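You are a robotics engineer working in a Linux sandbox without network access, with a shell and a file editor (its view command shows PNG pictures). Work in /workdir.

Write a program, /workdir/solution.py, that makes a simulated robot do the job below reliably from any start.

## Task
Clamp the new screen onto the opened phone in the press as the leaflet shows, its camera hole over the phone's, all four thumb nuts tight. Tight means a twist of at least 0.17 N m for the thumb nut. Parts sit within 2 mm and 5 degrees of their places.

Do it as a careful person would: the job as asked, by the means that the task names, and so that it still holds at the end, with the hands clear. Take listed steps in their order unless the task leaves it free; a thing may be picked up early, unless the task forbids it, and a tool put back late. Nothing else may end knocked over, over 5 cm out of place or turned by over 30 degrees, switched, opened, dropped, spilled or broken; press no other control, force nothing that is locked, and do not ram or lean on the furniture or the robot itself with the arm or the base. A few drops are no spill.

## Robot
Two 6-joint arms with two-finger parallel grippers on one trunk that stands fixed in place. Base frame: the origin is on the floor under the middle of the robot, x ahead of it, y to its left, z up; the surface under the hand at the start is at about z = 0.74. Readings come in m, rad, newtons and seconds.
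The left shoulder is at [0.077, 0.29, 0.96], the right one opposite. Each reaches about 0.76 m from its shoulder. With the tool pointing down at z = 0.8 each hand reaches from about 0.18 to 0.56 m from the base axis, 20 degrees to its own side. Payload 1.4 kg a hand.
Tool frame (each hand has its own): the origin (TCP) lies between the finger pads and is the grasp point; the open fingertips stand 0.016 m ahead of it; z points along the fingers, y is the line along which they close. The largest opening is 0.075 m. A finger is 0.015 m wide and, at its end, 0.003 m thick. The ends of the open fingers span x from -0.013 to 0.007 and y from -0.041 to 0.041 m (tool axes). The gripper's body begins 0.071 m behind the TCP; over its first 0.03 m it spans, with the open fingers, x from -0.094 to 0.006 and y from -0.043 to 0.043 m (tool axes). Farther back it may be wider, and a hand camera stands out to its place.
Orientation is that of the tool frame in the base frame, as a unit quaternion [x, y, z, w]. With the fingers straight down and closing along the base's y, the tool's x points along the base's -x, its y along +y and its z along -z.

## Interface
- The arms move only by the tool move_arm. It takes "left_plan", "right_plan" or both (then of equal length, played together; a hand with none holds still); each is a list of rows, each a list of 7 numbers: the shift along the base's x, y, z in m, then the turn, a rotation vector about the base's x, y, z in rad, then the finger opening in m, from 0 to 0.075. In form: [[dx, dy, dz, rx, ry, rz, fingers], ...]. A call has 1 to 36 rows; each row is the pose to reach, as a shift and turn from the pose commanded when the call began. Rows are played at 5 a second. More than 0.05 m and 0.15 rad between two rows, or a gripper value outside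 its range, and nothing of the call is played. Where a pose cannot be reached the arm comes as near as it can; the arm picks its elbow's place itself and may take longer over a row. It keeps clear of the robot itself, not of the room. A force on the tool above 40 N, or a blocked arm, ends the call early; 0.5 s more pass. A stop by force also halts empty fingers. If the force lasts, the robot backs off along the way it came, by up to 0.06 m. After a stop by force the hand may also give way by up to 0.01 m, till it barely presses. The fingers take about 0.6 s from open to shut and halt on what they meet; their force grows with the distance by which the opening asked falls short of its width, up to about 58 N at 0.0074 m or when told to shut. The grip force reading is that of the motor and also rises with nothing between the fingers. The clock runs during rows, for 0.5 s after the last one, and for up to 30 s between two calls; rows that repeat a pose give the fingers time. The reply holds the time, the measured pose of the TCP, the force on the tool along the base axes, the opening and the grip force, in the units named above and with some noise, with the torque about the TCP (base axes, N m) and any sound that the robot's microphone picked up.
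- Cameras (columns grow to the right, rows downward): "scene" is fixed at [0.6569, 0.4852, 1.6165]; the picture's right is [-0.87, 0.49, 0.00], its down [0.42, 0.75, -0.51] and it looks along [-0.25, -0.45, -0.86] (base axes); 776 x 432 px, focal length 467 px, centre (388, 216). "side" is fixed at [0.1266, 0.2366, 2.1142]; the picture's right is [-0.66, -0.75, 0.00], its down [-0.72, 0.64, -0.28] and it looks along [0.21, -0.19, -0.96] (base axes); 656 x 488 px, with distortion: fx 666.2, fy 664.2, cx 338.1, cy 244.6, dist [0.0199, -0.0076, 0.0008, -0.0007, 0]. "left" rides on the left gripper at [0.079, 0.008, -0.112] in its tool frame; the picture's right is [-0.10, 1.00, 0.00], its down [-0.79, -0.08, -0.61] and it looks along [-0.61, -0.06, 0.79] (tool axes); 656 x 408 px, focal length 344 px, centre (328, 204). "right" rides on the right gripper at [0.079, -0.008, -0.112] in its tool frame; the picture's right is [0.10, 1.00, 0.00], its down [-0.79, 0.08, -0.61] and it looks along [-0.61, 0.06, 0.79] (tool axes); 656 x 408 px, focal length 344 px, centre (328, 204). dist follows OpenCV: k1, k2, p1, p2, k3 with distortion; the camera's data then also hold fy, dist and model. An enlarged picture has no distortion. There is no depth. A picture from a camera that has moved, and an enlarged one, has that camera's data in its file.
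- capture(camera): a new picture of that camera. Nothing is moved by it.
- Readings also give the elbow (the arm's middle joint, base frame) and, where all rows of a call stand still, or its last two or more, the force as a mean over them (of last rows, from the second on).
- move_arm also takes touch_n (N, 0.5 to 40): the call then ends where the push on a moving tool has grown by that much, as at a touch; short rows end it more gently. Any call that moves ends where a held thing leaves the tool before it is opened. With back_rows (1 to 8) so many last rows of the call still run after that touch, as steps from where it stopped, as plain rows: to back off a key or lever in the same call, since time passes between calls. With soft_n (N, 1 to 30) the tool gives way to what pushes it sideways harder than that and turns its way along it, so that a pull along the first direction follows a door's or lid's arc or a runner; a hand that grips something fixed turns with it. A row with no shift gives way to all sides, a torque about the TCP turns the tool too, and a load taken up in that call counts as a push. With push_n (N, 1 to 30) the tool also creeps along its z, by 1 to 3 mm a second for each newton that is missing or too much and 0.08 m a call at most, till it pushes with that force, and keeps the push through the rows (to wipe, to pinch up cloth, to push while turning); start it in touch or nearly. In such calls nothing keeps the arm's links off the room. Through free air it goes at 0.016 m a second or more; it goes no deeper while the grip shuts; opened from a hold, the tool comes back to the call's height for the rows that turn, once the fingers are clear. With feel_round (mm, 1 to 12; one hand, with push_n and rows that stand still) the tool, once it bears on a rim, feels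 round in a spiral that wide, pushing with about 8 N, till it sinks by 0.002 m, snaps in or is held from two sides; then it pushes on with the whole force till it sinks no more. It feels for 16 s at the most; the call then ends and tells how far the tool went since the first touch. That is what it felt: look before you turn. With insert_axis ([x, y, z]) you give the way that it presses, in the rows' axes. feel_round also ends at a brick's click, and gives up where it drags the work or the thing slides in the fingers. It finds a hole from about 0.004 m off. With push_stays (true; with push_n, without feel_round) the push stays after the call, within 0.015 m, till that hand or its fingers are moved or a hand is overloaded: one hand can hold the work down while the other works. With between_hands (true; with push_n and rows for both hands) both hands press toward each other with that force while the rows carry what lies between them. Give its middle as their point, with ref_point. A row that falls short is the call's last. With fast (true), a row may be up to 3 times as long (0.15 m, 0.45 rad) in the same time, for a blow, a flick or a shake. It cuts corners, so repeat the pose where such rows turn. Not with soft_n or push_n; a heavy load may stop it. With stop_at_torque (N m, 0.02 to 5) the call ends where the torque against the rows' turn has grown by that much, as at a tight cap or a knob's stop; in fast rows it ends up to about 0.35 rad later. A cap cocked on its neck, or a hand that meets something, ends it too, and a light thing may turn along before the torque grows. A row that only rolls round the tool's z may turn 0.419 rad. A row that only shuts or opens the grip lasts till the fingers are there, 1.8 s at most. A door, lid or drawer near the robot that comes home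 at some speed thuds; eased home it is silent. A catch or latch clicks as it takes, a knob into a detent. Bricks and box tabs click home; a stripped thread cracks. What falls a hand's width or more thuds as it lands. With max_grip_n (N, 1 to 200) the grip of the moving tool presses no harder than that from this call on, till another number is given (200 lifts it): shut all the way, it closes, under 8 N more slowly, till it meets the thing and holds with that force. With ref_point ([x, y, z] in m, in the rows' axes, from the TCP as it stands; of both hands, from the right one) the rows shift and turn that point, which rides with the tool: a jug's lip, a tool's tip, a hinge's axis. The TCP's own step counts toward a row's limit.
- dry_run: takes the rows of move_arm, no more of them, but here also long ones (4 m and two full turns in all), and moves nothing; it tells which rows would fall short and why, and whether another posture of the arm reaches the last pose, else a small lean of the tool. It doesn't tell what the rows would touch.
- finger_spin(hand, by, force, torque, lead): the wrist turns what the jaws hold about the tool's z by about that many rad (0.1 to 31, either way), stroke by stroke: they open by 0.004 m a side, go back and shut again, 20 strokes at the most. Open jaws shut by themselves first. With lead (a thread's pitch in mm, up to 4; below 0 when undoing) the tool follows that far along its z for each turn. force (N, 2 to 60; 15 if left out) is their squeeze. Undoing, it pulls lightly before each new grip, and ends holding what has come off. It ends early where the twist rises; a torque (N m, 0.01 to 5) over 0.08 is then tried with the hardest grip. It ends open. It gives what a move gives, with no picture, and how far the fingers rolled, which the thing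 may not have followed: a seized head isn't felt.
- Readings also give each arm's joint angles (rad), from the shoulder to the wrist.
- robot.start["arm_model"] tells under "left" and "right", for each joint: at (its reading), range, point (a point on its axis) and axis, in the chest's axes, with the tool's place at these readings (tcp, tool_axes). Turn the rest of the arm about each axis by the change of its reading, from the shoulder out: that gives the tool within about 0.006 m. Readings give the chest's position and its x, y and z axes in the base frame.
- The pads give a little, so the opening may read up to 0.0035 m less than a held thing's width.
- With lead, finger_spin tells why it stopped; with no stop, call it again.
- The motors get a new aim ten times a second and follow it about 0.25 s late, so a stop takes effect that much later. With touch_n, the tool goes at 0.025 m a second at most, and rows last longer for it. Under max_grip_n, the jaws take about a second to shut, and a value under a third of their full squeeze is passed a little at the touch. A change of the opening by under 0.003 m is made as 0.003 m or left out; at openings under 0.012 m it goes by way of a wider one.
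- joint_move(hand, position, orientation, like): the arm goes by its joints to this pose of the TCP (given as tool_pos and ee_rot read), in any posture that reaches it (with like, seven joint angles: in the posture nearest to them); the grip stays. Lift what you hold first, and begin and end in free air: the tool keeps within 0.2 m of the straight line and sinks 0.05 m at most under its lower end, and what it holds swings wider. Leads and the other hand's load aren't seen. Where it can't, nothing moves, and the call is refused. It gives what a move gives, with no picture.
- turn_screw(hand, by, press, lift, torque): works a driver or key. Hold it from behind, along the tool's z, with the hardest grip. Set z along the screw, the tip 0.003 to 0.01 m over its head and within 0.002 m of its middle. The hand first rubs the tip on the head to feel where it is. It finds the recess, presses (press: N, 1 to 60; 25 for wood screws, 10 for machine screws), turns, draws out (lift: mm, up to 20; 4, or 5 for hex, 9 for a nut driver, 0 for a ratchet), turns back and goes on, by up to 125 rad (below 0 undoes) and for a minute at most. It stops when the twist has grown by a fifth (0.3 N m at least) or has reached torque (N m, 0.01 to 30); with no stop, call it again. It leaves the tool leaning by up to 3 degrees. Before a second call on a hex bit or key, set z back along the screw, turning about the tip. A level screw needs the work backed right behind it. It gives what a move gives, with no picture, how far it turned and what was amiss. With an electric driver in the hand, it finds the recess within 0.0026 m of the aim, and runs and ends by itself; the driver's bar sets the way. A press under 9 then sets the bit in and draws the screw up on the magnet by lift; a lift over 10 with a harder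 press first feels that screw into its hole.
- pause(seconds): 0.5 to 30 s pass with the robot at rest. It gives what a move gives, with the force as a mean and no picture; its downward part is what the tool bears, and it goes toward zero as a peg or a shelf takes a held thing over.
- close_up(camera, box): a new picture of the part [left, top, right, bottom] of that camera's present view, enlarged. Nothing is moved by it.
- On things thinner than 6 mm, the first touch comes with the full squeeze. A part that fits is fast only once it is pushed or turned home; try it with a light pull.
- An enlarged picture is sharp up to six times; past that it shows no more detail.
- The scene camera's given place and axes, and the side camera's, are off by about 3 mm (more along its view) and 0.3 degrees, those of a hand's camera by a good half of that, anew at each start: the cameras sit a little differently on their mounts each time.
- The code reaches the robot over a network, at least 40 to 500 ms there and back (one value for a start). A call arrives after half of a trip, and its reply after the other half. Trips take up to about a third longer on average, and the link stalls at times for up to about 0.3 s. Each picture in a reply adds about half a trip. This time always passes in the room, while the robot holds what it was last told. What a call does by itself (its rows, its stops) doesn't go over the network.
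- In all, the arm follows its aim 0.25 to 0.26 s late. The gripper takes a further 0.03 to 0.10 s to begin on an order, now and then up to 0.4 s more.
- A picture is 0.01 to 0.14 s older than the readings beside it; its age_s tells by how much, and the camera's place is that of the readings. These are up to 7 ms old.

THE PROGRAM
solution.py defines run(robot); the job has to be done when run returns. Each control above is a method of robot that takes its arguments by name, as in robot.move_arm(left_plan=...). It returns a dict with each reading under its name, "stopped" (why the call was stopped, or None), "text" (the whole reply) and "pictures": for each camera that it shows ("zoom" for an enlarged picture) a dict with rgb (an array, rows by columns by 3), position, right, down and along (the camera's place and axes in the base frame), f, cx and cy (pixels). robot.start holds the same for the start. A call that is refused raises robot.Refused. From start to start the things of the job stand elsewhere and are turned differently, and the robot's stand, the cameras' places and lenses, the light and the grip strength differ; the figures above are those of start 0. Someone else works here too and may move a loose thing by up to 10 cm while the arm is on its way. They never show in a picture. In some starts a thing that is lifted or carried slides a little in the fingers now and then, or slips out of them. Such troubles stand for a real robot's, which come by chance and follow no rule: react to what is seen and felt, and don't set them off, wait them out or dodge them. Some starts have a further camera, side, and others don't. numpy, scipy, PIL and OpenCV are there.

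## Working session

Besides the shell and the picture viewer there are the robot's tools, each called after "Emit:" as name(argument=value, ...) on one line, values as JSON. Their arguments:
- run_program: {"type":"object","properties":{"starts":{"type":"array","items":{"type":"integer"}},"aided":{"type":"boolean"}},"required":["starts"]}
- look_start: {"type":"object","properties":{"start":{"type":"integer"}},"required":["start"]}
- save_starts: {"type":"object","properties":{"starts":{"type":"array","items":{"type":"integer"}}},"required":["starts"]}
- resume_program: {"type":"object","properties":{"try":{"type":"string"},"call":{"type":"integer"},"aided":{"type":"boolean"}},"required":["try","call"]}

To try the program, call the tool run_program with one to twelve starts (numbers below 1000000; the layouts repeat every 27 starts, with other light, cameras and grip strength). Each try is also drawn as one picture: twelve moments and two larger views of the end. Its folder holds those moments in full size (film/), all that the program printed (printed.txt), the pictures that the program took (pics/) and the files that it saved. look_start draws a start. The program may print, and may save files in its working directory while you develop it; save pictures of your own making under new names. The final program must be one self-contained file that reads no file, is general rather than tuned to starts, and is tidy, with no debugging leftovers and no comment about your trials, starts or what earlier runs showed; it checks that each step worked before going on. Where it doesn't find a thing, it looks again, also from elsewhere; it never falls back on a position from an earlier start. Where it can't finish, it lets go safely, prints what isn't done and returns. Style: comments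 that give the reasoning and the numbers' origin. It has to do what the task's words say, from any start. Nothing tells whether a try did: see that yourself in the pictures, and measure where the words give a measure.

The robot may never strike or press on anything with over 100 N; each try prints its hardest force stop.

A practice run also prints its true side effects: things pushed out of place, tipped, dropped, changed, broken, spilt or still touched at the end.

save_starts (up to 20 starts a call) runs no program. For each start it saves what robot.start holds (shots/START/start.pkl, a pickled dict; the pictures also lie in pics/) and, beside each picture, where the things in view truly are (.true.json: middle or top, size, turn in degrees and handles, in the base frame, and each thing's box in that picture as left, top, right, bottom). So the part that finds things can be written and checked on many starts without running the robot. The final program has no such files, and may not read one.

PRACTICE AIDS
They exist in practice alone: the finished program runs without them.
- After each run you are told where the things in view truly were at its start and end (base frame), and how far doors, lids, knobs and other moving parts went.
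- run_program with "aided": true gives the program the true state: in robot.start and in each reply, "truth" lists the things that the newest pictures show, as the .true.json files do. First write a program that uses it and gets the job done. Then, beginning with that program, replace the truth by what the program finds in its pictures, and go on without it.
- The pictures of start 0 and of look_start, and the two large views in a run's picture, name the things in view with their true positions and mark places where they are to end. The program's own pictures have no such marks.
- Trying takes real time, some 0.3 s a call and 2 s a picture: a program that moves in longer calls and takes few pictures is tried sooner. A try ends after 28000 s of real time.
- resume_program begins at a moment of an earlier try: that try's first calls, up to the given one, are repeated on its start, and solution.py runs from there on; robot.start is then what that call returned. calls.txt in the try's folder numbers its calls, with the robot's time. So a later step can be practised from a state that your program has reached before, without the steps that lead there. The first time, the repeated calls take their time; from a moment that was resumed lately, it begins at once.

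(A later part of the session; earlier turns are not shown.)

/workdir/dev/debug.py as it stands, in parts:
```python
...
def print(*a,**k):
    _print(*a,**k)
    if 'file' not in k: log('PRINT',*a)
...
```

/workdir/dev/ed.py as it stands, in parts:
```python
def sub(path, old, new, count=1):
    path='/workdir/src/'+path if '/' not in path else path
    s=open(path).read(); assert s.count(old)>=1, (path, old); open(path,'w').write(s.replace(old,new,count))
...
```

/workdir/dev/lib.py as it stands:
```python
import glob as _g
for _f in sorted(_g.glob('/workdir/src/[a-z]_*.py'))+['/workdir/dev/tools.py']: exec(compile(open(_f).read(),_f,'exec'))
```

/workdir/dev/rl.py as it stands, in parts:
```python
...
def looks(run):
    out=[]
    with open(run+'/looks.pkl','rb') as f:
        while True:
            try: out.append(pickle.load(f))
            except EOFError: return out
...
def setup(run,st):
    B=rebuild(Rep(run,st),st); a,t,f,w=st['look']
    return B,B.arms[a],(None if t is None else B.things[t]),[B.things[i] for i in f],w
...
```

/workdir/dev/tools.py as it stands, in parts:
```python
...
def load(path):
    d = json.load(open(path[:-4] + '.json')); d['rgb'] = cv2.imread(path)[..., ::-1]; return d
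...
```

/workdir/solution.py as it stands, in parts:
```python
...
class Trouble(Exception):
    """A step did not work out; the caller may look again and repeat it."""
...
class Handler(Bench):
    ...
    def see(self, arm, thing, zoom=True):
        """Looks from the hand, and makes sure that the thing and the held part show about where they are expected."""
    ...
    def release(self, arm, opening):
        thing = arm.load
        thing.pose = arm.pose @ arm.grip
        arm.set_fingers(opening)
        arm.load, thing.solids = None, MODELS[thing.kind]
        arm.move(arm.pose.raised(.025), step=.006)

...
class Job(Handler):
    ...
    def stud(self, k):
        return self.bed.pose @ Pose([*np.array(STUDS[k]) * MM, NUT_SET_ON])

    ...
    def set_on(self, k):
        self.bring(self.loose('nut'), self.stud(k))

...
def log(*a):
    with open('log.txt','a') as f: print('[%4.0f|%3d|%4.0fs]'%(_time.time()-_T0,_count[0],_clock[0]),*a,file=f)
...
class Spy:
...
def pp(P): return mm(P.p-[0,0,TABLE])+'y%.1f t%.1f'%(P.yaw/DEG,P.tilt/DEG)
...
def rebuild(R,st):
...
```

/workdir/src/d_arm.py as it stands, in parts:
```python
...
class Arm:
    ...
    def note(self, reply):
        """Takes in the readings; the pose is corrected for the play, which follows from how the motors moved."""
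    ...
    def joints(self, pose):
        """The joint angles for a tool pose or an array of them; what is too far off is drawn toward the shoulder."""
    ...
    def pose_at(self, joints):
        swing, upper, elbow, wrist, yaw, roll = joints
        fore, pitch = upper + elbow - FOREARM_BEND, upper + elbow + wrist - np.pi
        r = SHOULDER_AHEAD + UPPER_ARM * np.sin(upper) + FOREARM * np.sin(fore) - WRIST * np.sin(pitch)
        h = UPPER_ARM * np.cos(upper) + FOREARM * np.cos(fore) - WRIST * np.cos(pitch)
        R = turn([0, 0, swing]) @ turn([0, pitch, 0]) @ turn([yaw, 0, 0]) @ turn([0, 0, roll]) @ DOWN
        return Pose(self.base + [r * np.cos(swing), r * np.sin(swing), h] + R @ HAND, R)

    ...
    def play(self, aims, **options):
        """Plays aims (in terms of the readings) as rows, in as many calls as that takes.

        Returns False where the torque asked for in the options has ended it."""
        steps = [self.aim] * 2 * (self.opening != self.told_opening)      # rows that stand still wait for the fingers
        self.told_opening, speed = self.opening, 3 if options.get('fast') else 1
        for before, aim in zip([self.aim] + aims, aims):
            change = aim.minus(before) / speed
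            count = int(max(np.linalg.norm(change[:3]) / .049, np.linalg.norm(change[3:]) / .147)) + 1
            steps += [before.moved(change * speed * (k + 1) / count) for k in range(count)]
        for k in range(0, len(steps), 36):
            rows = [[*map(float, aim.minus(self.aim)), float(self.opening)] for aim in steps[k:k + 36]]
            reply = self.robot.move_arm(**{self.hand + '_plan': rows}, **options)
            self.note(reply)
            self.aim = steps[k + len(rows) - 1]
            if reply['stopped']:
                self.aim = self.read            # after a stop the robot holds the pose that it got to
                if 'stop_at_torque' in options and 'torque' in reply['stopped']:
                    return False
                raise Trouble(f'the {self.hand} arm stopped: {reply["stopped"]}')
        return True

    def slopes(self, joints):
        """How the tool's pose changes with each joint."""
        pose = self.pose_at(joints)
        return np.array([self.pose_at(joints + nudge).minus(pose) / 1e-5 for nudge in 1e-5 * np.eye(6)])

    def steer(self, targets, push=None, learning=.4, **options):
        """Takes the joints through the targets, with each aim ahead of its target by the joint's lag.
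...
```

```bash
cd /workdir; grep -n "STEP\|TROUBLE\|PRINT\|reply\|plan\|closed\|hover\|MISSED\|DUMP\|  end" runs/039_start18/log.txt | cut -c1-230 | head -120
```

```text
10:[  28| 19|  10s] STEP sighting in the left hand
14:[  38| 26|  27s] DUMP sighting_in_the_left_hand
15:[  38| 26|  27s] STEP sighting in the right hand
19:[  52| 34|  42s] DUMP sighting_in_the_right_hand
20:[  52| 34|  42s] STEP laying in the pad
21:[  53| 34|  42s] plan pad r lean 24 along   0 hd   12 c 0.3 o68 -> (0.56 -0.11   -0) c 0.1 o72
25:[  73| 48|  61s]   closed (57.3) (0.3 -0.3 -0.1)(0.0 -0.1 -0.0) [ 1.  -0.4  5.6]
30:[  91| 60|  77s]   hover (-0.4 -0.3 -0.5)(-0.1 -0.1 0.3)
37:[ 119| 79|  96s]   end (0.1 0.2 0.1)(0.0 -0.1 0.2) (0.2 0.0 0.2 0.0) [0.4 0.3 3.4] [([0.56, -0.11, 0.758], 0.0, 0, [0.754, 0.762])]
40:[ 124| 83| 101s] DUMP laying_in_the_pad
41:[ 124| 83| 101s] STEP laying in the phone
42:[ 126| 83| 101s] plan screen l lean 16 along  -0 hd   14 c 0.1 o72 -> (0.36 0.00   80) c 0.0 o72
46:[ 143| 96| 124s]   closed (58.8) (1.1 -0.8 -0.5)(-0.3 -0.2 0.1) [ 0.5 -1.2  3.7]
58:[ 190|125| 151s] plan phone r lean 40 along   0 hd    5 c 0.4 o71 -> (0.56 -0.11   -0) c 0.0 o71
62:[ 207|138| 177s]   closed (59.2) (-0.2 -0.1 -0.8)(-0.1 0.2 0.1) [-1.2 -1.   2. ]
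67:[ 225|151| 192s]   hover (0.5 -0.5 0.6)(-0.2 -0.1 -0.0)
74:[ 254|170| 211s]   end (-0.0 -0.0 0.1)(0.2 0.2 0.3) (0.0 0.2 -0.2 0.4) [1.1 0.1 3.7] [([0.56, -0.11, 0.766], 0.0, 0, [0.762, 0.771])]
77:[ 259|174| 216s] DUMP laying_in_the_phone
78:[ 259|174| 216s] STEP laying in the screen
79:[ 260|174| 216s] plan screen r lean 24 along   0 hd   81 c 0.0 o72 -> (0.56 -0.11   -0) c 0.2 o72
83:[ 275|187| 234s]   closed (58.8) (-0.2 0.1 0.5)(-0.2 0.0 0.0) [-1.1  0.3  4.7]
88:[ 292|198| 249s]   hover (-1.0 0.3 0.0)(0.2 0.1 0.1)
95:[ 319|217| 265s]   end (-0.7 -0.4 0.3)(0.1 -0.0 -0.0) (0.3 0.2 0.2 0.3) [-0.2  0.9  1.1] [([0.56, -0.11, 0.772], 0.0, 0, [0.771, 0.774])]
98:[ 324|221| 270s] DUMP laying_in_the_screen
99:[ 324|221| 270s] STEP laying in the plate
100:[ 324|221| 270s] plan plate r lean 24 along   0 hd   12 c 0.0 o26 -> (0.56 -0.11   -0) c 0.2 o26
104:[ 344|239| 293s]   closed (13.7) (0.5 -0.6 0.1)(-0.2 -0.1 0.0) [0.6 0.6 0.5]
109:[ 363|253| 308s]   hover (0.3 -0.1 -0.7)(0.1 -0.1 0.1)
113:[ 383|267| 321s]   end (0.2 0.4 -0.4)(-0.0 0.2 0.1) (-0.7 -0.1 -0.6 -0.2) [-0.8  0.3  2.5] [([0.56, -0.11, 0.792], 0.0, 0, [0.774, 0.81])]
116:[ 390|273| 328s] TROUBLE
117:[ 390|273| 328s] PRINT Trouble in laying in the plate: the right camera does not show the plate where it was.
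124:[ 411|291| 336s] STEP setting on nut 1
125:[ 412|291| 336s] plan nut r lean 32 along   0 hd   -0 c 0.0 o36 -> (0.60 -0.06   30) c 0.4 o36
129:[ 428|302| 356s]   closed (22.6) (-0.3 -0.1 -0.2)(-0.0 -0.0 0.1) [-0.4 -0.2  0.7]
134:[ 453|320| 375s]   hover (-0.4 0.4 0.3)(0.0 0.2 0.1)
138:[ 463|326| 381s]   end (0.2 0.2 -0.3)(-0.1 0.1 -0.1) (-0.3 -0.3 -0.3 -0.2) [1.4 0.2 3.5] 
139:[ 465|327| 383s]    reply: None ["right hand out of reach, approached as far as the arm can: row 1 (row 1: the arm can't take that pose from this posture; short by 0.0 m and 0.052 rad)"]
142:[ 468|330| 386s] DUMP setting_on_nut_1
143:[ 468|330| 386s] STEP setting on nut 2
144:[ 469|330| 386s] plan nut r lean 16 along   0 hd  -15 c 0.0 o36 -> (0.52 -0.16   15) c 0.1 o36
150:[ 507|380| 434s]   closed (22.9) (3.5 -0.6 -0.2)(-0.2 -1.4 0.0) [ 0.9  0.  -0.3]
157:[ 558|419| 468s]   hover (-0.1 -0.1 -4.2)(0.4 -1.5 -0.1)
162:[ 569|426| 476s]   end (2.1 0.8 -1.8)(0.2 -0.6 -0.0) (-1.6 -1.9 -1.6 -1.9) [-1.6 -0.1  5.1] 
165:[ 575|430| 481s] DUMP setting_on_nut_2
166:[ 575|430| 481s] STEP setting on nut 3
167:[ 576|430| 481s] plan nut r lean 28 along   0 hd   -0 c 0.0 o36 -> (0.60 -0.16   15) c 0.2 o36
173:[ 617|480| 528s]   closed (22.6) (6.7 0.0 2.2)(0.1 -2.0 0.2) [-0.4 -0.1  0.5]
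180:[ 669|519| 563s]   hover (-4.5 -1.4 -9.6)(0.8 -3.0 -0.1)
183:[ 679|524| 569s]   end (-4.8 -1.4 -0.5)(0.3 -1.6 -0.0) (-0.2 -0.9 -0.2 -0.9) [-2.1 -1.   8. ] 
186:[ 687|530| 575s] TROUBLE
187:[ 687|530| 575s] PRINT Trouble in setting on nut 3: the right camera does not show the nut where it was.
198:[ 722|560| 594s] STEP setting on nut 3
199:[ 723|560| 594s] plan nut r lean 28 along   0 hd  -15 c 0.0 o36 -> (0.60 -0.16   15) c 0.2 o36
205:[ 762|610| 643s]   closed (22.9) (5.7 -2.5 1.6)(-0.7 -2.0 -0.4) [0.1 0.2 0. ]
212:[ 821|649| 678s]   hover (3.5 1.1 -2.0)(0.6 -2.3 0.0)
217:[ 838|657| 687s] TROUBLE
218:[ 838|657| 687s] PRINT Trouble in setting on nut 3: the right camera does not show the nut where it was.
225:[ 874|682| 712s] STEP setting on nut 3
226:[ 875|682| 712s] plan nut r lean 28 along   0 hd   15 c 0.1 o36 -> (0.60 -0.16   15) c 0.2 o36
230:[ 904|709| 744s]   closed (22.6) (2.1 0.4 -2.4)(0.6 -2.2 -0.1) [ 1.4 -0.6  0.7]
237:[ 950|749| 778s]   hover (1.7 0.3 -4.2)(0.4 -1.6 0.2)
240:[ 959|754| 783s]   end (3.1 1.0 -1.1)(0.2 -0.5 0.2) (-1.0 -1.2 -1.0 -1.2) [-3.5 -1.4  4.4] 
241:[ 961|755| 785s]    reply: None ["right hand out of reach, approached as far as the arm can: row 1 (row 1: the arm can't take that pose from this posture; short by 0.0 m and 0.052 rad)"]
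244:[ 964|758| 788s] DUMP setting_on_nut_3
245:[ 964|758| 788s] STEP setting on nut 4
246:[ 965|758| 788s] plan nut r lean 20 along   0 hd  -15 c 0.0 o36 -> (0.52 -0.06   30) c 0.2 o36
252:[1005|808| 836s]   closed (22.6) (1.2 -2.3 -2.5)(0.5 -3.8 0.1) [-2.2  0.3 10.3]
259:[1062|848| 877s]   hover (-6.3 -1.5 -10.4)(7.2 -13.3 0.6)
262:[1079|854| 891s]   end (-7.4 -1.3 -0.4)(2.1 -3.9 0.8) (0.4 -1.3 0.5 -1.4) [-1.2 -2.   5.5] 
267:[1150|891| 928s]   hover (-9.3 -4.5 -14.8)(10.0 -18.0 -0.2)
270:[1179|897| 946s]   end (-32.8 -17.6 -7.4)(3.1 -5.5 0.1) (-6.1 -8.7 -6.1 -8.7) [1.2 0.9 4.1] 
275:[1238|934| 985s]   hover (-38.0 -16.9 -24.0)(7.9 -13.7 -0.2)
278:[1257|940|1001s]   end (-60.7 -35.6 -20.8)(0.5 -2.3 0.0) (-20.5 -21.1 -20.2 -21.4) [-1.6 -0.4 -0.4] 
279:[1257|940|1001s] TROUBLE
280:[1257|940|1001s] PRINT Trouble in setting on nut 4: the nut does not go down in the press.
287:[1286|964|1024s] STEP setting on nut 4
288:[1287|964|1024s] plan nut r lean 20 along   0 hd   30 c 0.0 o36 -> (0.52 -0.06   29) c 0.2 o36
294:[1320|1013|1075s]   closed (22.6) (2.5 1.5 -3.4)(3.5 -6.4 -0.1) [-0.4  0.2  2.7]
298:[1333|1021|1084s]    reply: stopped in row 3 (right hand): the force on the tool passed its limit at 40 N (the readings are from after the stop); the commanded pose is now the measured one ['stops so far: 1, the hardest at 40 
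299:[1333|1021|1084s] TROUBLE
300:[1333|1021|1084s] PRINT Trouble in setting on nut 4: the right arm stopped: stopped in row 3 (right hand): the force on the tool passed its limit at 40 N (the readings are from after the stop); the commanded pose is now the me
307:[1360|1045|1105s] STEP setting on nut 4
308:[1361|1045|1105s] plan nut r lean 20 along   0 hd   45 c 0.0 o36 -> (0.52 -0.06   29) c 0.2 o36
312:[1374|1059|1127s]   closed (22.6) (-0.8 -0.2 -0.9)(-0.2 0.1 -0.0) [-1.2  0.5  2.2]
318:[1392|1076|1143s]   hover (-0.4 0.1 0.0)(0.2 0.1 0.0)
322:[1401|1082|1149s]   end (0.2 0.2 -0.3)(-0.1 0.2 0.1) (-0.3 -0.2 -0.3 -0.2) [-0.5 -0.7  2.1] 
325:[1404|1086|1154s] DUMP setting_on_nut_4
326:[1404|1086|1154s] STEP running down nut 1
348:[1567|1174|1328s] DUMP running_down_nut_1
349:[1567|1174|1328s] STEP running down nut 2
368:[1720|1233|1463s] DUMP running_down_nut_2
369:[1720|1233|1463s] STEP running down nut 3
388:[1938|1305|1621s] DUMP running_down_nut_3
389:[1938|1305|1621s] STEP running down nut 4
408:[2124|1365|1756s] DUMP running_down_nut_4
409:[2124|1365|1756s] STEP tightening nut 1
421:[2189|1386|1794s]    reply: stopped in row 8 (right hand): the torque grew by the amount asked; the commanded pose is now the measured one ['stops so far: 1, the hardest at 40 N', 'stopped in row 8 (right hand): the torque gre
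423:[2195|1389|1798s]    reply: stopped in row 3 (right hand): the torque grew by the amount asked; the commanded pose is now the measured one ['stops so far: 1, the hardest at 40 N', 'stopped in row 3 (right hand): the torque gre
428:[2199|1392|1802s] DUMP tightening_nut_1
429:[2199|1392|1802s] STEP tightening nut 2
440:[2256|1411|1838s]    reply: stopped in row 15 (right hand): the torque grew by the amount asked; the commanded pose is now the measured one ['stops so far: 1, the hardest at 40 N', 'stopped in row 15 (right hand): the torque g
442:[2265|1414|1844s]    reply: stopped in row 4 (right hand): the torque grew by the amount asked; the commanded pose is now the measured one ['stops so far: 1, the hardest at 40 N', 'stopped in row 4 (right hand): the torque gre
447:[2269|1417|1847s] DUMP tightening_nut_2
448:[2269|1417|1847s] STEP tightening nut 3
459:[2312|1438|1880s]    reply: stopped in row 13 (right hand): the torque grew by the amount asked; the commanded pose is now the measured one ['stops so far: 1, the hardest at 40 N', 'stopped in row 13 (right hand): the torque g
461:[2321|1441|1885s]    reply: stopped in row 4 (right hand): the torque grew by the amount asked; the commanded pose is now the measured one ['stops so far: 1, the hardest at 40 N', 'stopped in row 4 (right hand): the torque gre
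466:[2325|1444|1889s] DUMP tightening_nut_3
467:[2325|1444|1889s] STEP tightening nut 4
479:[2375|1466|1928s]    reply: stopped in row 14 (right hand): the torque grew by the amount asked; the commanded pose is now the measured one ['stops so far: 1, the hardest at 40 N', 'stopped in row 14 (right hand): the torque g
481:[2383|1469|1934s]    reply: stopped in row 5 (right hand): the torque grew by the amount asked; the commanded pose is now the measured one ['stops so far: 1, the hardest at 40 N', 'stopped in row 5 (right hand): the torque gre
486:[2387|1472|1937s] DUMP tightening_nut_4
487:[2387|1472|1937s] STEP tightening nut 1
497:[2406|1488|1957s]    reply: stopped in row 3 (right hand): the torque grew by the amount asked; the commanded pose is now the measured one ['stops so far: 1, the hardest at 40 N', 'stopped in row 3 (right hand): the torque gre
499:[2413|1491|1962s]    reply: stopped in row 3 (right hand): the torque grew by the amount asked; the commanded pose is now the measured one ['stops so far: 1, the hardest at 40 N', 'stopped in row 3 (right hand): the torque gre
504:[2416|1494|1965s] DUMP tightening_nut_1
505:[2416|1494|1965s] STEP tightening nut 2
515:[2439|1511|1987s]    reply: stopped in row 3 (right hand): the torque grew by the amount asked; the commanded pose is now the measured one ['stops so far: 1, the hardest at 40 N', 'stopped in row 3 (right hand): the torque gre
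517:[2447|1514|1991s]    reply: stopped in row 3 (right hand): the torque grew by the amount asked; the commanded pose is now the measured one ['stops so far: 1, the hardest at 40 N', 'stopped in row 3 (right hand): the torque gre
522:[2452|1517|1995s] DUMP tightening_nut_2
523:[2452|1517|1995s] STEP tightening nut 3
```

```bash
cd /workdir; grep -h "reply" runs/03[6-9]_*/log.txt | grep -v "torque grew" | cut -c1-250 | sort | uniq | head -60; sed -n 322,332p runs/039_start18/calls.txt | cut -c1-500; sed -n 134,150p runs/039_start18/log.txt | cut -c1-250
```

```text
[ 247|150| 232s]    reply: stopped in row 5 (left hand): the held thing left the tool; the commanded pose is now the measured one ['stopped in row 5 (left hand): the held thing left the tool; the commanded pose is now the measured one']
[ 372|216| 292s]    reply: None ["right hand out of reach, approached as far as the arm can: row 1 (row 1: the arm can't take that pose from this posture; short by 0.0 m and 0.087 rad)"]
[ 465|327| 383s]    reply: None ["right hand out of reach, approached as far as the arm can: row 1 (row 1: the arm can't take that pose from this posture; short by 0.0 m and 0.052 rad)"]
[ 658|408| 558s]    reply: stopped in row 6 (left hand): the held thing left the tool; the commanded pose is now the measured one ['stopped in row 6 (left hand): the held thing left the tool; the commanded pose is now the measured one']
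[ 798|491| 739s]    reply: stopped in row 6 (right hand): the held thing left the tool; the commanded pose is now the measured one ['stopped in row 6 (right hand): the held thing left the tool; the commanded pose is now the measured one']
[ 961|755| 785s]    reply: None ["right hand out of reach, approached as far as the arm can: row 1 (row 1: the arm can't take that pose from this posture; short by 0.0 m and 0.052 rad)"]
[1063|601| 867s]    reply: None ['right hand out of reach, approached as far as the arm can: row 13 (row 13: joint 4 at its end (1 is at the shoulder); short by 0.001 m and 0.07 rad)']
[1304|736|1047s]    reply: None ['right hand out of reach, approached as far as the arm can: row 1 (row 1: joint 4 at its end (1 is at the shoulder); short by 0.013 m and 0.017 rad)']
[1333|1021|1084s]    reply: stopped in row 3 (right hand): the force on the tool passed its limit at 40 N (the readings are from after the stop); the commanded pose is now the measured one ['stops so far: 1, the hardest at 40 N', 'stopped in row 3 (r
[1474|836|1163s]    reply: stopped in row 1 (right hand): the held thing left the tool; the commanded pose is now the measured one ['stopped in row 1 (right hand): the held thing left the tool; the commanded pose is now the measured one']
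[1603|923|1262s]    reply: stopped in row 1 (right hand): the held thing left the tool; the commanded pose is now the measured one ['stopped in row 1 (right hand): the held thing left the tool; the commanded pose is now the measured one']
[1734|1011|1363s]    reply: stopped in row 2 (right hand): the held thing left the tool; the commanded pose is now the measured one ['stopped in row 2 (right hand): the held thing left the tool; the commanded pose is now the measured one']
[1854|1100|1464s]    reply: stopped in row 1 (right hand): the held thing left the tool; the commanded pose is now the measured one ['stopped in row 1 (right hand): the held thing left the tool; the commanded pose is now the measured one']
[2086|953|1513s]    reply: stopped in row 8 (left hand): the arm was blocked; the commanded pose is now the measured one ['stops so far: 1', 'stopped in row 8 (left hand): the arm was blocked; the commanded pose is now the measured one']
[2095|956|1517s]    reply: stopped in row 5 (left hand): the held thing left the tool; the commanded pose is now the measured one ['stops so far: 1', 'stopped in row 5 (left hand): the held thing left the tool; the commanded pose is now the measured 
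[2256|1345|1749s]    reply: None ['heard: thud']
[2259|1346|1751s]    reply: stopped in row 1 (right hand): the held thing left the tool; the commanded pose is now the measured one ['heard: thud', 'stopped in row 1 (right hand): the held thing left the tool; the commanded pose is now the measured o
322 378.2 s move_arm
323 379.0 s move_arm
324 379.8 s move_arm
325 380.9 s pause
326 381.0 s close_up
327 382.8 s move_arm
328 384.6 s move_arm
329 385.7 s pause
330 385.8 s close_up
331 388.1 s move_arm
332 391.9 s move_arm
[ 453|320| 375s]   hover (-0.4 0.4 0.3)(0.0 0.2 0.1)
[ 455|321| 377s]   rub 0 (-0.6 0.1 -2.7)(0.0 0.1 0.0) [1.6 0.6 0.3]
[ 457|322| 378s]   rub 2 (-0.4 0.2 -6.4)(-0.1 0.5 0.0) [-2.2 -0.3 -0.7]
[ 463|326| 381s] look r  all 0.87/0.58 surp (0.5 0.1 0.6)(0.1 -0.2 0.0) err (-0.3 1.0 -3.5)(-1.2 0.6 -1.5) scree:0.97 plate:0.73 bed:0.90 phone:0.93 LOAD 0.90/0.67 (0.1 -0.0 0.0)(0.0 0.3 -0.0) 2.6s
[ 463|326| 381s]   end (0.2 0.2 -0.3)(-0.1 0.1 -0.1) (-0.3 -0.3 -0.3 -0.2) [1.4 0.2 3.5] 
[ 465|327| 383s]    reply: None ["right hand out of reach, approached as far as the arm can: row 1 (row 1: the arm can't take that pose from this posture; short by 0.0 m and 0.052 rad)"]
[ 468|330| 386s] look r  all 0.81/0.52 surp (-0.1 0.0 -0.9)(-0.1 0.1 0.0) err (-0.3 0.9 -4.4)(-1.3 0.7 -1.5) scree:0.96 plate:0.62 bed:0.82 phone:0.92 *nut:0.91  1.9s
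[ 468|330| 386s]   placed (0.1 -0.1 -0.1)(-0.0 0.0 -0.0)
[ 468|330| 386s] DUMP setting_on_nut_1
[ 468|330| 386s] STEP setting on nut 2
[ 469|330| 386s] plan nut r lean 16 along   0 hd  -15 c 0.0 o36 -> (0.52 -0.16   15) c 0.1 o36
[ 475|334| 393s] look r  all 0.93/0.64 surp (-0.7 1.2 0.3)(-0.2 0.0 0.1) err (-3.1 4.8 -0.1)(-0.9 0.8 -1.3) scree:0.92 plate:0.63 bed:0.91 parts:0.95 *nut:0.90 nut:0.90 nut:0.89  2.0s
[ 477|337| 396s] look r  all 0.97/0.70 surp (0.7 -0.3 -1.1)(0.1 0.3 0.1) err (-2.4 4.8 -1.3)(-0.8 1.3 -1.2) parts:0.95 *nut:0.96 nut:0.90 nut:0.96  1.6s
[ 485|348| 405s] look r  all 0.96/0.68 surp (0.1 -0.1 0.4)(0.1 0.2 0.1) err (-2.2 4.7 -1.0)(-0.7 1.5 -1.1) parts:0.94 *nut:0.97 nut:0.91 nut:0.93  2.0s
[ 492|359| 414s] look r  all 0.96/0.69 surp (-0.2 0.2 -0.4)(0.1 0.0 0.1) err (-2.4 4.9 -1.5)(-0.6 1.5 -1.1) parts:0.94 *nut:0.97 nut:0.91 nut:0.93  1.9s
[ 498|370| 423s] look r  all 0.96/0.68 surp (0.1 -0.2 -0.2)(-0.1 0.0 0.1) err (-2.3 4.7 -1.7)(-0.7 1.5 -1.0) parts:0.94 *nut:0.97 nut:0.91 nut:0.92  1.6s
[ 507|380| 434s]   closed (22.9) (3.5 -0.6 -0.2)(-0.2 -1.4 0.0) [ 0.9  0.  -0.3]
```

```bash
cd /workdir; grep -l "can't take that pose" runs/0*/log.txt; cat > dev/t1.py <<'E'
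exec(open('/workdir/dev/rl.py').read())
np.set_printoptions(precision=3,suppress=True,linewidth=200)
run='/workdir/runs/039_start18'
for st in looks(run):
    if st['call'] in (320,326,330,334,337,348,426,754,758,1021,1059,1082,1086):
        B,arm,t,f,w=setup(run,st)
        print(st['call'],'aim',arm.joints(arm.aim),'read',arm.joints(arm.read),'sag',arm.sag,'yield',arm.yielding, st['pause']['right_joint angles'])
import glob
for run in sorted(glob.glob('/workdir/runs/039_*')):
    S=np.array([[st['arms'][i]['sag'] for i in (0,1)] for st in looks(run)])
    print(run[-8:],S.reshape(-1,6).min(0),S.reshape(-1,6).max(0))
E
python3 dev/t1.py
```

```text
runs/037_start9/log.txt
runs/039_start18/log.txt
320 aim [0.398 1.023 0.994 0.538 0.087 0.116] read [0.4   1.019 0.996 0.541 0.097 0.115] sag [-0.001 -0.004 -0.006 -0.002  0.002 -0.001] yield [0. 0. 0. 0. 0. 0.] [0.398, 1.019, 0.0, 0.997, 0.541, 1.475, -0.115]
326 aim [0.402 1.05  1.031 0.523 0.087 0.108] read [0.4   1.025 1.024 0.501 0.094 0.111] sag [-0.001 -0.004 -0.006 -0.002  0.002 -0.001] yield [ 0.     0.011  0.006  0.015 -0.001  0.   ] [0.401, 1.028, 0.0, 1.023, 0.501, 1.478, -0.11]
330 aim [0.399 0.976 0.964 0.579 0.096 0.109] read [0.399 0.944 1.104 0.443 0.103 0.111] sag [-0.001  0.017 -0.056  0.051  0.002 -0.001] yield [0. 0. 0. 0. 0. 0.] [0.396, 0.942, 0.0, 1.105, 0.443, 1.468, -0.112]
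334 aim [-0.175  0.372  1.808  0.7   -0.008 -0.082] read [-0.165  0.343  1.868  0.614 -0.003 -0.066] sag [-0.001  0.038 -0.06   0.06   0.002 -0.003] yield [0. 0. 0. 0. 0. 0.] [-0.168, 0.342, 0.0, 1.869, 0.613, 1.576, 0.066]
337 aim [-0.191  0.688  1.677  0.526  0.007 -0.057] read [-0.183  0.634  1.763  0.444  0.003 -0.053] sag [-0.001  0.037 -0.06   0.06   0.002 -0.005] yield [0. 0. 0. 0. 0. 0.] [-0.185, 0.634, 0.0, 1.765, 0.442, 1.569, 0.054]
348 aim [-0.181  0.688  1.717  0.467  0.012 -0.066] read [-0.181  0.65   1.789  0.377  0.    -0.061] sag [-0.001  0.034 -0.06   0.06   0.002 -0.005] yield [0. 0. 0. 0. 0. 0.] [-0.18, 0.649, 0.0, 1.789, 0.377, 1.569, 0.063]
426 aim [ 0.292  0.89   1.279  0.748  0.012 -0.018] read [ 0.292  0.809  1.363  0.653  0.016 -0.008] sag [-0.001  0.05  -0.06   0.06   0.003 -0.005] yield [ 0.     0.009  0.005  0.005 -0.     0.   ] [0.293, 0.81, 0.0, 1.36, 0.654, 1.555, 0.009]
754 aim [0.246 0.939 1.265 0.421 0.018 0.02 ] read [0.244 0.856 1.369 0.291 0.027 0.02 ] sag [-0.001  0.042 -0.06   0.06  -0.003 -0.006] yield [ 0.     0.01   0.006  0.015 -0.     0.   ] [0.244, 0.86, 0.0, 1.365, 0.293, 1.543, -0.021]
758 aim [0.243 0.842 1.259 0.436 0.028 0.015] read [0.244 0.784 1.465 0.204 0.037 0.02 ] sag [-0.001  0.055 -0.06   0.06  -0.003 -0.006] yield [0. 0. 0. 0. 0. 0.] [0.241, 0.782, 0.0, 1.463, 0.202, 1.534, -0.019]
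1082 aim [0.479 0.923 1.21  0.68  0.027 0.04 ] read [0.478 0.903 1.2   0.674 0.037 0.049] sag [ 0.001 -0.007 -0.001 -0.008 -0.     0.001] yield [ 0.     0.009  0.005  0.007 -0.001  0.   ] [0.48, 0.904, 0.0, 1.201, 0.674, 1.534, -0.049]
1086 aim [0.479 0.855 1.14  0.764 0.038 0.05 ] read [0.478 0.877 1.15  0.761 0.037 0.05 ] sag [ 0.001 -0.006 -0.001 -0.006 -0.     0.001] yield [0. 0. 0. 0. 0. 0.] [0.478, 0.878, 0.0, 1.148, 0.763, 1.534, -0.051]
9_start0 [-0.004 -0.014 -0.015 -0.017 -0.009 -0.017] [0.002 0.008 0.017 0.007 0.003 0.003]
_start10 [-0.002 -0.011 -0.016 -0.014 -0.005 -0.009] [0.005 0.004 0.009 0.007 0.003 0.005]
_start12 [-0.005 -0.02  -0.027 -0.033 -0.017 -0.017] [0.004 0.011 0.043 0.016 0.005 0.005]
_start14 [-0.005 -0.03  -0.031 -0.02  -0.011 -0.02 ] [0.008 0.01  0.034 0.02  0.007 0.01 ]
_start15 [-0.004 -0.019 -0.016 -0.024 -0.008 -0.019] [0.002 0.006 0.034 0.009 0.004 0.004]
_start18 [-0.033 -0.013 -0.06  -0.015 -0.033 -0.015] [0.017 0.06  0.017 0.06  0.058 0.032]
9_start4 [-0.004 -0.016 -0.02  -0.02  -0.011 -0.022] [0.002 0.007 0.029 0.013 0.005 0.005]
9_start5 [-0.007 -0.017 -0.023 -0.021 -0.009 -0.019] [0.006 0.007 0.014 0.017 0.004 0.002]
9_start6 [-0.006 -0.015 -0.012 -0.023 -0.016 -0.024] [0.002 0.006 0.026 0.008 0.005 0.002]
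9_start8 [-0.006 -0.016 -0.017 -0.011 -0.004 -0.005] [0.002 0.006 0.007 0.006 0.003 0.007]
```

```bash
cd /workdir; cat dev/build.sh; cat dev/ed.py; python3 - <<'E'
exec(open('/workdir/dev/ed.py').read())
sub('d_arm.py',"""                raise Trouble(f'the {self.hand} arm stopped: {reply["stopped"]}')
        return True
""","""                raise Trouble(f'the {self.hand} arm stopped: {reply["stopped"]}')
            if 'out of reach' in reply['text']:
                # The robot has chosen some pose nearby.  The next rows count from that, so it is given a known one.
                self.aim = self.pose_at(self.joints(self.read) + self.sag)
                self.note(self.robot.joint_move(hand=self.hand, position=self.aim.p.tolist(),
                                                orientation=Rotation.from_matrix(self.aim.R).as_quat().tolist(),
                                                like=list(reply[self.hand + '_joint angles'])))
        return True
""")
E
cat > dev/x1.py <<'E'
def run(robot):
    run_='/workdir/runs/039_start18'
    with open(run_+'/looks.pkl','rb') as f:
        while True:
            st=_pk.load(f)
            if st['call']==326: break
    R=Spy(robot); R.start=_pk.load(open(run_+'/state_start.pkl','rb'))
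    B=rebuild(R,st); arm=B.arms[1]; arm.note(st['pause'])
    np.set_printoptions(precision=3)
    jm=robot.joint_move
    def spy(**k):
        log('before jm',arm.joints(arm.read),pp(arm.read),_clock[0]); r=jm(**k); log(r['text']); return r
    R.joint_move=spy
    nut=arm.load
    log('start',arm.joints(arm.read),pp(arm.read))
    B.release(arm,.036)
    log('after',arm.joints(arm.read),pp(arm.read),arm.sag)
    nut.pose=nut.seat=B.stud(0)
    B.see(arm,nut)
    B.set_on(1)
    log('sag',arm.sag)
E
dev/build.sh dev/x1.py; tail -5 solution.py
```

```text
#!/bin/bash
# build.sh [experiment.py]: with an argument, a development build with hooks
cd /workdir
if [ -z "$1" ]; then cat src/[a-z]_*.py > solution.py; else cat src/[a-z]_*.py dev/debug.py "$1" > solution.py; fi
python3 -m py_compile solution.py
def sub(path, old, new, count=1):
    path='/workdir/src/'+path if '/' not in path else path
    s=open(path).read(); assert s.count(old)>=1, (path, old); open(path,'w').write(s.replace(old,new,count))
def between(path, start, end, new):
    path='/workdir/src/'+path if '/' not in path else path
    s=open(path).read(); a=s.index(start); b=s.index(end,a) if end else len(s); open(path,'w').write(s[:a]+new+s[b:])
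    log('after',arm.joints(arm.read),pp(arm.read),arm.sag)
    nut.pose=nut.seat=B.stud(0)
    B.see(arm,nut)
    B.set_on(1)
    log('sag',arm.sag)
```

Emit:
resume_program(try="039_start18", call=326, aided=true)

```text
start 18: the program ran to its end; ended at 426 s after 38 calls; force stops 0; side effects: none; picture: runs/040_start18/film.png
truly, at the start (base frame, m): red press pad middle [0.581, -0.394, 0.748], turned -78.0 degrees; gold opened phone middle [0.543, 0.078, 0.748], turned -84.0 degrees; white-rimmed screen middle [0.506, 0.093, 0.754], turned 104.0 degrees; clear press plate middle [0.559, -0.288, 0.762], turned -78.0 degrees; thumb nut middle [0.449, -0.268, 0.751], turned -78.0 degrees; thumb nut middle [0.459, -0.319, 0.751], turned -78.0 degrees; thumb nut middle [0.47, -0.37, 0.751], turned -78.0 degrees; thumb nut middle [0.48, -0.421, 0.751], turned -78.0 degrees; screen press bed middle [0.56, -0.11, 0.769], turned -90.0 degrees; blue parts tray middle [0.539, 0.124, 0.745], turned -84.0 degrees
truly, at the end (base frame, m): red press pad middle [0.56, -0.11, 0.758], turned -90.0 degrees; gold opened phone middle [0.56, -0.11, 0.766], turned -90.0 degrees; white-rimmed screen middle [0.56, -0.11, 0.772], turned -90.0 degrees; clear press plate middle [0.56, -0.11, 0.792], turned -90.0 degrees; thumb nut middle [0.602, -0.06, 0.799], turned -48.0 degrees; thumb nut middle [0.459, -0.319, 0.751], turned -78.0 degrees; thumb nut middle [0.518, -0.16, 0.799], turned -48.0 degrees; thumb nut middle [0.48, -0.421, 0.751], turned -78.0 degrees; screen press bed middle [0.56, -0.11, 0.769], turned -90.0 degrees; blue parts tray middle [0.542, -0.328, 0.745], turned -78.0 degrees; screen press leaflet middle [0.822, -0.174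, 0.873], turned -96.0 degrees; blue parts tray middle [0.539, 0.124, 0.745], turned -84.0 degrees
```

```bash
cd /workdir; cut -c1-260 runs/040_start18/log.txt
```

```text
[ 406|  0|   0s] start [0.4   1.027 1.022 0.504 0.094 0.111] (597.6 -61.3 73.4)y-149.4 t145.9
[ 408|  1| 383s]    reply: None ["right hand out of reach, approached as far as the arm can: row 1 (row 1: the arm can't take that pose from this posture; short by 0.0 m and 0.052 rad)"]
[ 408|  1| 383s] before jm [0.4   1.025 1.027 0.498 0.094 0.111] (597.5 -61.3 73.0)y-149.4 t145.7 382.6
[ 409|  1| 383s] time_s: 383.4
left_tool_pos: [0.1919, 0.4327, 0.9027]
left_ee_rot: [-0.387, 0.922, 0.002, 0.0]
left_ft_force: [-0.1, -0.2, -0.8]
left_ft_torque: [-0.01, 0.0, 0.01]
left_gripper_width: 0.0718
left_grip_force: 0.0
left_joint angles: [-0.787, -0.108, 0.0, 2.239, 1.009, 1.574, 0.007]
left_elbow: [0.0541, 0.294, 1.222]
right_tool_pos: [0.5977, -0.0603, 0.8138]
right_ee_rot: [-0.255, 0.921, 0.087, 0.283]
right_ft_force: [-1.5, -1.6, -0.2]
right_ft_torque: [0.03, -0.02, -0.03]
right_gripper_width: 0.0355
right_grip_force: 0.0
right_joint angles: [0.401, 1.026, 0.0, 1.025, 0.499, 1.477, -0.112]
right_elbow: [0.286, -0.2039, 1.0972]
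chest position: [0.0, 0.0, 0.9599]
chest axes: [[1.0, 0.0, 0.0], [0.0, 1.0, 0.0], [0.0, 0.0, 1.0]]
[ 411|  2| 385s] after [0.4   1.004 0.966 0.575 0.094 0.111] (599.6 -60.3 98.3)y-149.4 t145.5 [-0.001 -0.006 -0.001 -0.003  0.002 -0.001]
[ 413|  4| 386s] look r  all 0.95/0.53 surp (0.3 0.1 -0.1)(0.0 -0.0 0.1) err (-0.4 0.9 -4.2)(-1.2 0.7 -1.4) scree:0.96 plate:0.94 bed:0.85 phone:0.93 *nut:0.91  2.7s
[ 414|  4| 386s] plan nut r lean 16 along   0 hd  -15 c 0.0 o36 -> (0.52 -0.16   15) c 0.1 o36
[ 423|  8| 394s] look r  all 0.96/0.65 surp (-0.5 1.4 0.2)(-0.1 0.1 0.1) err (-2.9 5.0 -0.2)(-0.8 0.9 -1.3) pad:0.10 scree:0.92 bed:0.92 parts:0.96 *nut:0.90 nut:0.90 nut:0.89  2.0s
[ 427| 11| 397s] look r  all 0.97/0.70 surp (0.7 -0.5 -0.9)(0.0 0.2 0.1) err (-2.2 4.8 -1.3)(-0.7 1.3 -1.2) parts:0.95 *nut:0.96 nut:0.91 nut:0.96  2.2s
[ 430| 14| 400s] look r  all 0.96/0.68 surp (0.1 0.1 0.2)(0.0 0.1 0.1) err (-2.1 4.9 -1.1)(-0.7 1.4 -1.1) parts:0.94 *nut:0.96 nut:0.89 nut:0.94  2.0s
[ 435| 17| 404s]   closed (22.9) (2.1 -0.0 1.7)(0.1 -0.4 -0.4) [ 0.3  1.2 -0.2]
[ 441| 20| 407s] look r  all 0.96/0.69 surp (-0.1 -0.0 -0.3)(-0.1 -0.1 -0.0) err (-2.2 4.8 -1.5)(-0.8 1.3 -1.1) parts:0.92 nut:0.90 nut:0.96 LOAD 0.96/0.78 (1.4 0.1 0.9)(0.0 0.2 0.1) 3.1s
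[ 441| 20| 407s]   grip (1.0 -0.1 1.3)(-0.0 -0.2 0.1)
[ 449| 23| 411s] look r  all 0.94/0.58 surp (0.1 0.1 0.0)(-0.2 -0.1 -0.1) err (-0.9 1.5 -2.1)(-1.4 0.6 -1.4) pad:0.42 scree:0.97 plate:0.88 bed:0.98 parts:0.90 phone:0.92 nut:0.62 LOAD 0.86/0.76 (0.1 -0.0 0.1)(0.0 0.7 0.0) 2.7s
[ 454| 27| 415s] look r  all 0.95/0.59 surp (0.0 -0.1 0.2)(-0.0 0.0 0.0) err (-0.9 1.5 -1.8)(-1.4 0.6 -1.4) pad:0.47 scree:0.97 plate:0.87 bed:0.98 parts:0.91 phone:0.92 LOAD 0.87/0.77 (0.0 0.1 0.0)(0.1 0.3 0.0) 2.4s
[ 454| 27| 415s]   hover (-0.3 -0.0 0.3)(-0.2 0.3 0.0)
[ 457| 28| 417s]   rub 0 (-0.9 0.4 -0.8)(0.0 0.3 0.1) [0.7 0.7 0.2]
[ 459| 29| 418s]   rub 2 (0.4 0.8 -2.7)(-0.0 0.3 0.1) [-1.9 -0.6 -0.7]
[ 465| 33| 421s] look r  all 0.94/0.61 surp (0.3 -0.1 0.2)(-0.0 -0.0 0.0) err (-0.7 1.4 -1.5)(-1.5 0.6 -1.3) pad:0.45 scree:0.97 plate:0.85 bed:0.98 parts:0.91 phone:0.91 LOAD 0.87/0.76 (0.0 -0.0 0.0)(-0.0 0.5 0.0) 3.2s
[ 465| 33| 421s]   end (0.7 0.3 -0.7)(-0.2 0.3 -0.0) (-0.8 -0.6 -0.7 -0.6) [-2.1 -0.6  1.8] 
[ 471| 37| 426s] look r  all 0.91/0.52 surp (-0.2 0.0 -0.2)(0.0 0.1 -0.1) err (-0.8 1.3 -1.8)(-1.4 0.6 -1.4) pad:0.43 scree:0.95 plate:0.94 bed:0.97 parts:0.93 phone:0.73 *nut:0.90  2.1s
[ 471| 37| 426s]   placed (0.1 -0.0 0.0)(0.0 0.0 -0.0)
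[ 471| 37| 426s] sag [-0.001 -0.004 -0.003 -0.     0.002  0.   ]
```

```bash
cd /workdir; grep -n "STEP\|TROUBLE\|PRINT\|reply\|plan\|closed\|hover\|MISSED\|  end\|strokes\|tight\|placed" runs/039_start12/log.txt | grep -v "torque grew" | cut -c1-200 | head -120
```

```text
10:[  28| 16|  10s] STEP sighting in the left hand
15:[  37| 23|  29s] STEP sighting in the right hand
20:[  52| 31|  46s] STEP laying in the pad
21:[  54| 31|  46s] plan pad r lean 36 along   0 hd   -6 c 0.2 o68 -> (0.56 0.05    0) c 0.5 o72
25:[  73| 46|  69s]   closed (57.1) (0.8 0.3 -0.2)(0.1 -0.2 -0.0) [-0.3 -0.3  3.5]
31:[  98| 62|  90s]   hover (0.5 -0.2 -1.2)(0.1 -0.1 -0.0)
38:[ 128| 81| 113s]   end (-0.4 -0.2 0.1)(-0.0 0.2 0.3) (-0.2 0.3 -0.2 0.3) [-0.1 -0.5  3.2] [([0.56, 0.04, 0.758], 0.0, 0, [0.754, 0.762])]
40:[ 134| 85| 118s]   placed (-0.2 -0.2 0.1)(0.0 0.0 0.2)
42:[ 134| 85| 118s] STEP laying in the phone
43:[ 135| 85| 118s] plan screen l lean  0 along  -0 hd  -99 c 0.8 o72 -> (0.36 0.12 -120) c 0.0 o72
47:[ 158|101| 149s]   closed (58.9) (1.8 -0.9 -0.9)(-0.2 -0.3 -0.1) [ 1.6 -0.7  3.7]
59:[ 206|131| 179s] plan phone l lean 28 along -12 hd  -25 c 0.0 o71 -> (0.56 0.05    0) c 0.2 o71
63:[ 224|144| 208s]   closed (59.4) (-1.9 0.5 -0.4)(0.1 0.5 0.1) [-2.2  0.4  4. ]
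68:[ 242|156| 224s]   hover (-0.2 1.2 -1.3)(-0.1 0.2 0.1)
75:[ 271|175| 246s]   end (-0.2 0.2 0.3)(-0.1 0.0 0.0) (0.2 0.3 0.3 0.3) [ 0.1 -0.4  2.4] [([0.56, 0.04, 0.766], 0.0, 0, [0.762, 0.771])]
77:[ 275|179| 252s]   placed (-0.0 0.2 0.1)(0.0 -0.0 0.1)
79:[ 275|179| 252s] STEP laying in the screen
80:[ 277|179| 252s] plan screen l lean 28 along -12 hd -120 c 0.0 o72 -> (0.56 0.05    0) c 0.2 o72
84:[ 293|191| 273s]   closed (58.9) (-0.4 0.1 0.4)(0.2 -0.0 -0.0) [-0.7 -0.4  2.4]
89:[ 316|205| 293s]   hover (0.5 -0.3 0.0)(-0.1 0.1 0.1)
96:[ 348|224| 314s]   end (1.7 -0.0 0.0)(-0.1 0.6 -0.3) (-0.7 0.7 -0.6 0.7) [ 1.5 -1.2  4.6] [([0.56, 0.04, 0.772], 0.0, 0, [0.771, 0.774])]
98:[ 353|228| 320s]   placed (-0.0 -0.0 0.2)(0.0 -0.0 -0.2)
100:[ 353|228| 320s] STEP laying in the plate
101:[ 353|228| 320s] plan plate r lean 36 along -12 hd   -6 c 0.0 o26 -> (0.56 0.05    0) c 0.5 o26
105:[ 377|241| 348s]   closed (13.9) (0.5 0.4 -0.1)(0.2 0.1 -0.1) [-0.4  0.1  2.8]
111:[ 415|271| 381s]   hover (-0.2 -0.3 -0.7)(-0.0 0.1 -0.0)
114:[ 436|284| 396s]   end (-1.0 -0.1 0.0)(0.2 -0.1 0.1) (0.4 -0.4 -0.0 0.1) [-1.6 -0.9  0.4] [([0.559, 0.04, 0.792], 0.0, 0, [0.774, 0.81])]
117:[ 444|290| 404s] TROUBLE
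118:[ 444|290| 404s] PRINT Trouble in laying in the plate: the right camera does not show the plate where it was.
150:[ 594|392| 501s] STEP setting on nut 1
151:[ 595|392| 501s] plan nut r lean  4 along   0 hd  -75 c 0.0 o36 -> (0.36 -0.06  -45) c 0.0 o36
155:[ 614|406| 529s]   closed (22.8) (-0.2 0.7 1.2)(-0.1 -0.3 0.1) [ 1.  -1.   0.2]
159:[ 636|419| 548s] plan nut l lean 32 along   0 hd  -60 c 0.0 o36 -> (0.60 0.10  -15) c 0.3 o36
164:[ 663|439| 581s]   closed (23.0) (0.3 -0.3 -0.3)(-0.1 -0.0 0.2) [ 0.2 -0.8 -0.4]
171:[ 712|473| 619s]   hover (0.9 0.3 -0.2)(0.2 -0.4 0.1)
186:[ 773|501| 656s]   end (10.1 -6.8 -0.9)(-0.4 0.4 -0.3) (-1.1 -0.8 -0.9 -1.0) [ 0.5 -0.4 -0.4] 
189:[ 785|509| 666s]   hover (0.4 -0.3 0.6)(0.2 0.2 -0.1)
204:[ 827|529| 693s]   end (8.3 -3.0 2.3)(0.4 1.5 -0.1) (2.0 2.6 2.0 2.6) [ 0.2 -0.4  4.1] 
207:[ 840|538| 704s]   hover (-0.1 0.5 1.0)(-0.0 -0.3 0.0)
210:[ 847|543| 709s]   end (-2.2 0.6 0.7)(0.1 0.5 -0.0) (0.6 0.8 0.6 0.8) [-1.   0.6  6.6] 
212:[ 852|547| 715s]   placed (-0.0 -0.1 0.4)(0.0 0.0 0.0)
214:[ 852|547| 715s] STEP setting on nut 2
215:[ 853|547| 715s] plan nut r lean 24 along   0 hd   15 c 0.0 o36 -> (0.52 0.00   30) c 0.2 o36
219:[ 872|560| 740s]   closed (23.0) (-0.7 0.4 -1.8)(0.0 0.2 0.0) [-0.7 -0.5  1.6]
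224:[ 887|571| 753s]   hover (-0.8 -0.0 -0.0)(-0.2 0.6 0.0)
227:[ 896|576| 758s]   end (-0.0 -0.0 0.1)(-0.6 0.8 -0.1) (-0.1 0.3 -0.1 0.3) [1.1 0.7 2.6] 
229:[ 900|580| 764s]   placed (0.1 0.1 0.4)(-0.0 0.0 -0.0)
231:[ 900|580| 764s] STEP setting on nut 3
232:[ 901|580| 764s] plan nut r lean 36 along   0 hd   15 c 0.0 o36 -> (0.60 0.00   30) c 0.4 o36
236:[ 914|592| 782s]   closed (23.0) (-0.9 0.3 -1.8)(0.0 0.0 0.1) [-0.1  0.5  1.6]
242:[ 942|615| 807s]   hover (0.1 0.2 -0.1)(-0.3 0.4 0.0)
245:[ 952|620| 813s]   end (-0.0 -0.4 0.1)(-0.6 0.6 -0.1) (-0.1 0.3 -0.0 0.2) [-2.2 -0.8  4. ] 
247:[ 957|624| 818s]   placed (0.0 -0.0 0.2)(-0.0 0.0 -0.0)
249:[ 957|624| 818s] STEP setting on nut 4
250:[ 958|624| 818s] plan nut l lean 28 along   0 hd  -45 c 0.3 o36 -> (0.52 0.10  -30) c 0.0 o36
254:[ 981|640| 848s]   closed (22.7) (1.3 -1.5 0.3)(-0.3 -0.2 0.0) [-0.3 -0.4  0.4]
259:[1002|653| 864s]   hover (-0.7 -0.2 -0.2)(-0.2 0.1 0.0)
263:[1013|659| 871s]   end (1.5 -0.9 -0.9)(-0.4 -0.5 0.1) (-0.8 -1.0 -0.7 -1.0) [0.3 0.1 3. ] 
265:[1018|663| 876s]   placed (-0.0 -0.1 0.2)(-0.0 -0.0 0.0)
267:[1018|663| 876s] STEP running down nut 1
268:[1019|663| 876s] strokes left lean 40 (32.0 -72.0)
290:[1216|745|1059s] STEP running down nut 2
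291:[1217|745|1059s] strokes right lean 36 (104.0 -40.0)
310:[1385|814|1226s] STEP running down nut 3
311:[1386|814|1226s] strokes right lean 44 (72.0 -16.0)
333:[1635|909|1432s] STEP running down nut 4
334:[1637|909|1432s] strokes left lean 16 (56.0 -104.0)
353:[1853|969|1585s] STEP tightening nut 1
354:[1854|969|1585s] strokes left lean 32 (16.0 -56.0)
368:[1971|995|1643s]   MISSED (0.0) (5.2 2.9 5.4)(0.3 -1.0 0.5) (1.5 4.8 1.7)(1.4 -0.6 0.8)
376:[1992|1008|1658s] tight 0 after 244 [(16.0, 0.786), (5.0, 0.786), (-61.0, 0.786), (-175.0, 0.786)]
377:[1992|1008|1658s] DUMP tightening_nut_1
378:[1992|1008|1658s] STEP tightening nut 2
379:[1993|1008|1658s] strokes right lean 24 (72.0 0.0)
394:[2033|1030|1698s] tight 1 after 5 [(16.0, 0.786), (5.0, 0.786), (-61.0, 0.786), (-175.0, 0.786)]
395:[2033|1030|1698s] DUMP tightening_nut_2
396:[2033|1030|1698s] STEP tightening nut 3
397:[2034|1030|1698s] strokes right lean 40 (64.0 -8.0)
413:[2094|1054|1740s] tight 2 after 87 [(16.0, 0.786), (-88.0, 0.786), (-61.0, 0.786), (-175.0, 0.786)]
414:[2094|1054|1740s] DUMP tightening_nut_3
415:[2094|1054|1740s] STEP tightening nut 4
416:[2095|1054|1740s] strokes left lean 16 (16.0 -56.0)
433:[2180|1084|1807s] tight 3 after 185 [(-170.0, 0.786), (-88.0, 0.786), (-61.0, 0.786), (-175.0, 0.786)]
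434:[2180|1084|1807s] DUMP tightening_nut_4
435:[2180|1084|1807s] STEP tightening nut 1
436:[2180|1084|1807s] strokes left lean 32 (16.0 -56.0)
451:[2213|1105|1837s] tight 0 after 2 [(-170.0, 0.786), (-88.0, 0.786), (-61.0, 0.786), (-175.0, 0.786)]
452:[2213|1105|1837s] DUMP tightening_nut_1
453:[2213|1105|1837s] STEP tightening nut 2
454:[2214|1105|1837s] strokes right lean 24 (64.0 -8.0)
470:[2275|1129|1886s] tight 1 after 82 [(-170.0, 0.786), (-88.0, 0.786), (-134.0, 0.786), (-175.0, 0.786)]
471:[2275|1129|1886s] DUMP tightening_nut_2
472:[2275|1129|1886s] STEP tightening nut 3
473:[2275|1129|1886s] strokes right lean 40 (64.0 -8.0)
489:[2315|1152|1922s] tight 2 after 29 [(-170.0, 0.786), (-110.0, 0.786), (-134.0, 0.786), (-175.0, 0.786)]
490:[2315|1152|1922s] DUMP tightening_nut_3
491:[2315|1152|1922s] STEP tightening nut 4
492:[2316|1152|1922s] strokes left lean 16 (16.0 -56.0)
507:[2355|1175|1962s] tight 3 after 2 [(-170.0, 0.786), (-110.0, 0.786), (-134.0, 0.786), (-175.0, 0.786)]
508:[2355|1175|1962s] DUMP tightening_nut_4
509:[2355|1175|1962s] STEP tightening nut 1
510:[2356|1175|1962s] strokes left lean 32 (16.0 -56.0)
525:[2385|1195|1992s] tight 0 after 2 [(-170.0, 0.786), (-110.0, 0.786), (-134.0, 0.786), (-175.0, 0.786)]
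526:[2385|1195|1992s] DUMP tightening_nut_1
527:[2391|1199|2002s] PRINT The screen is clamped on and all four nuts are tight.
```

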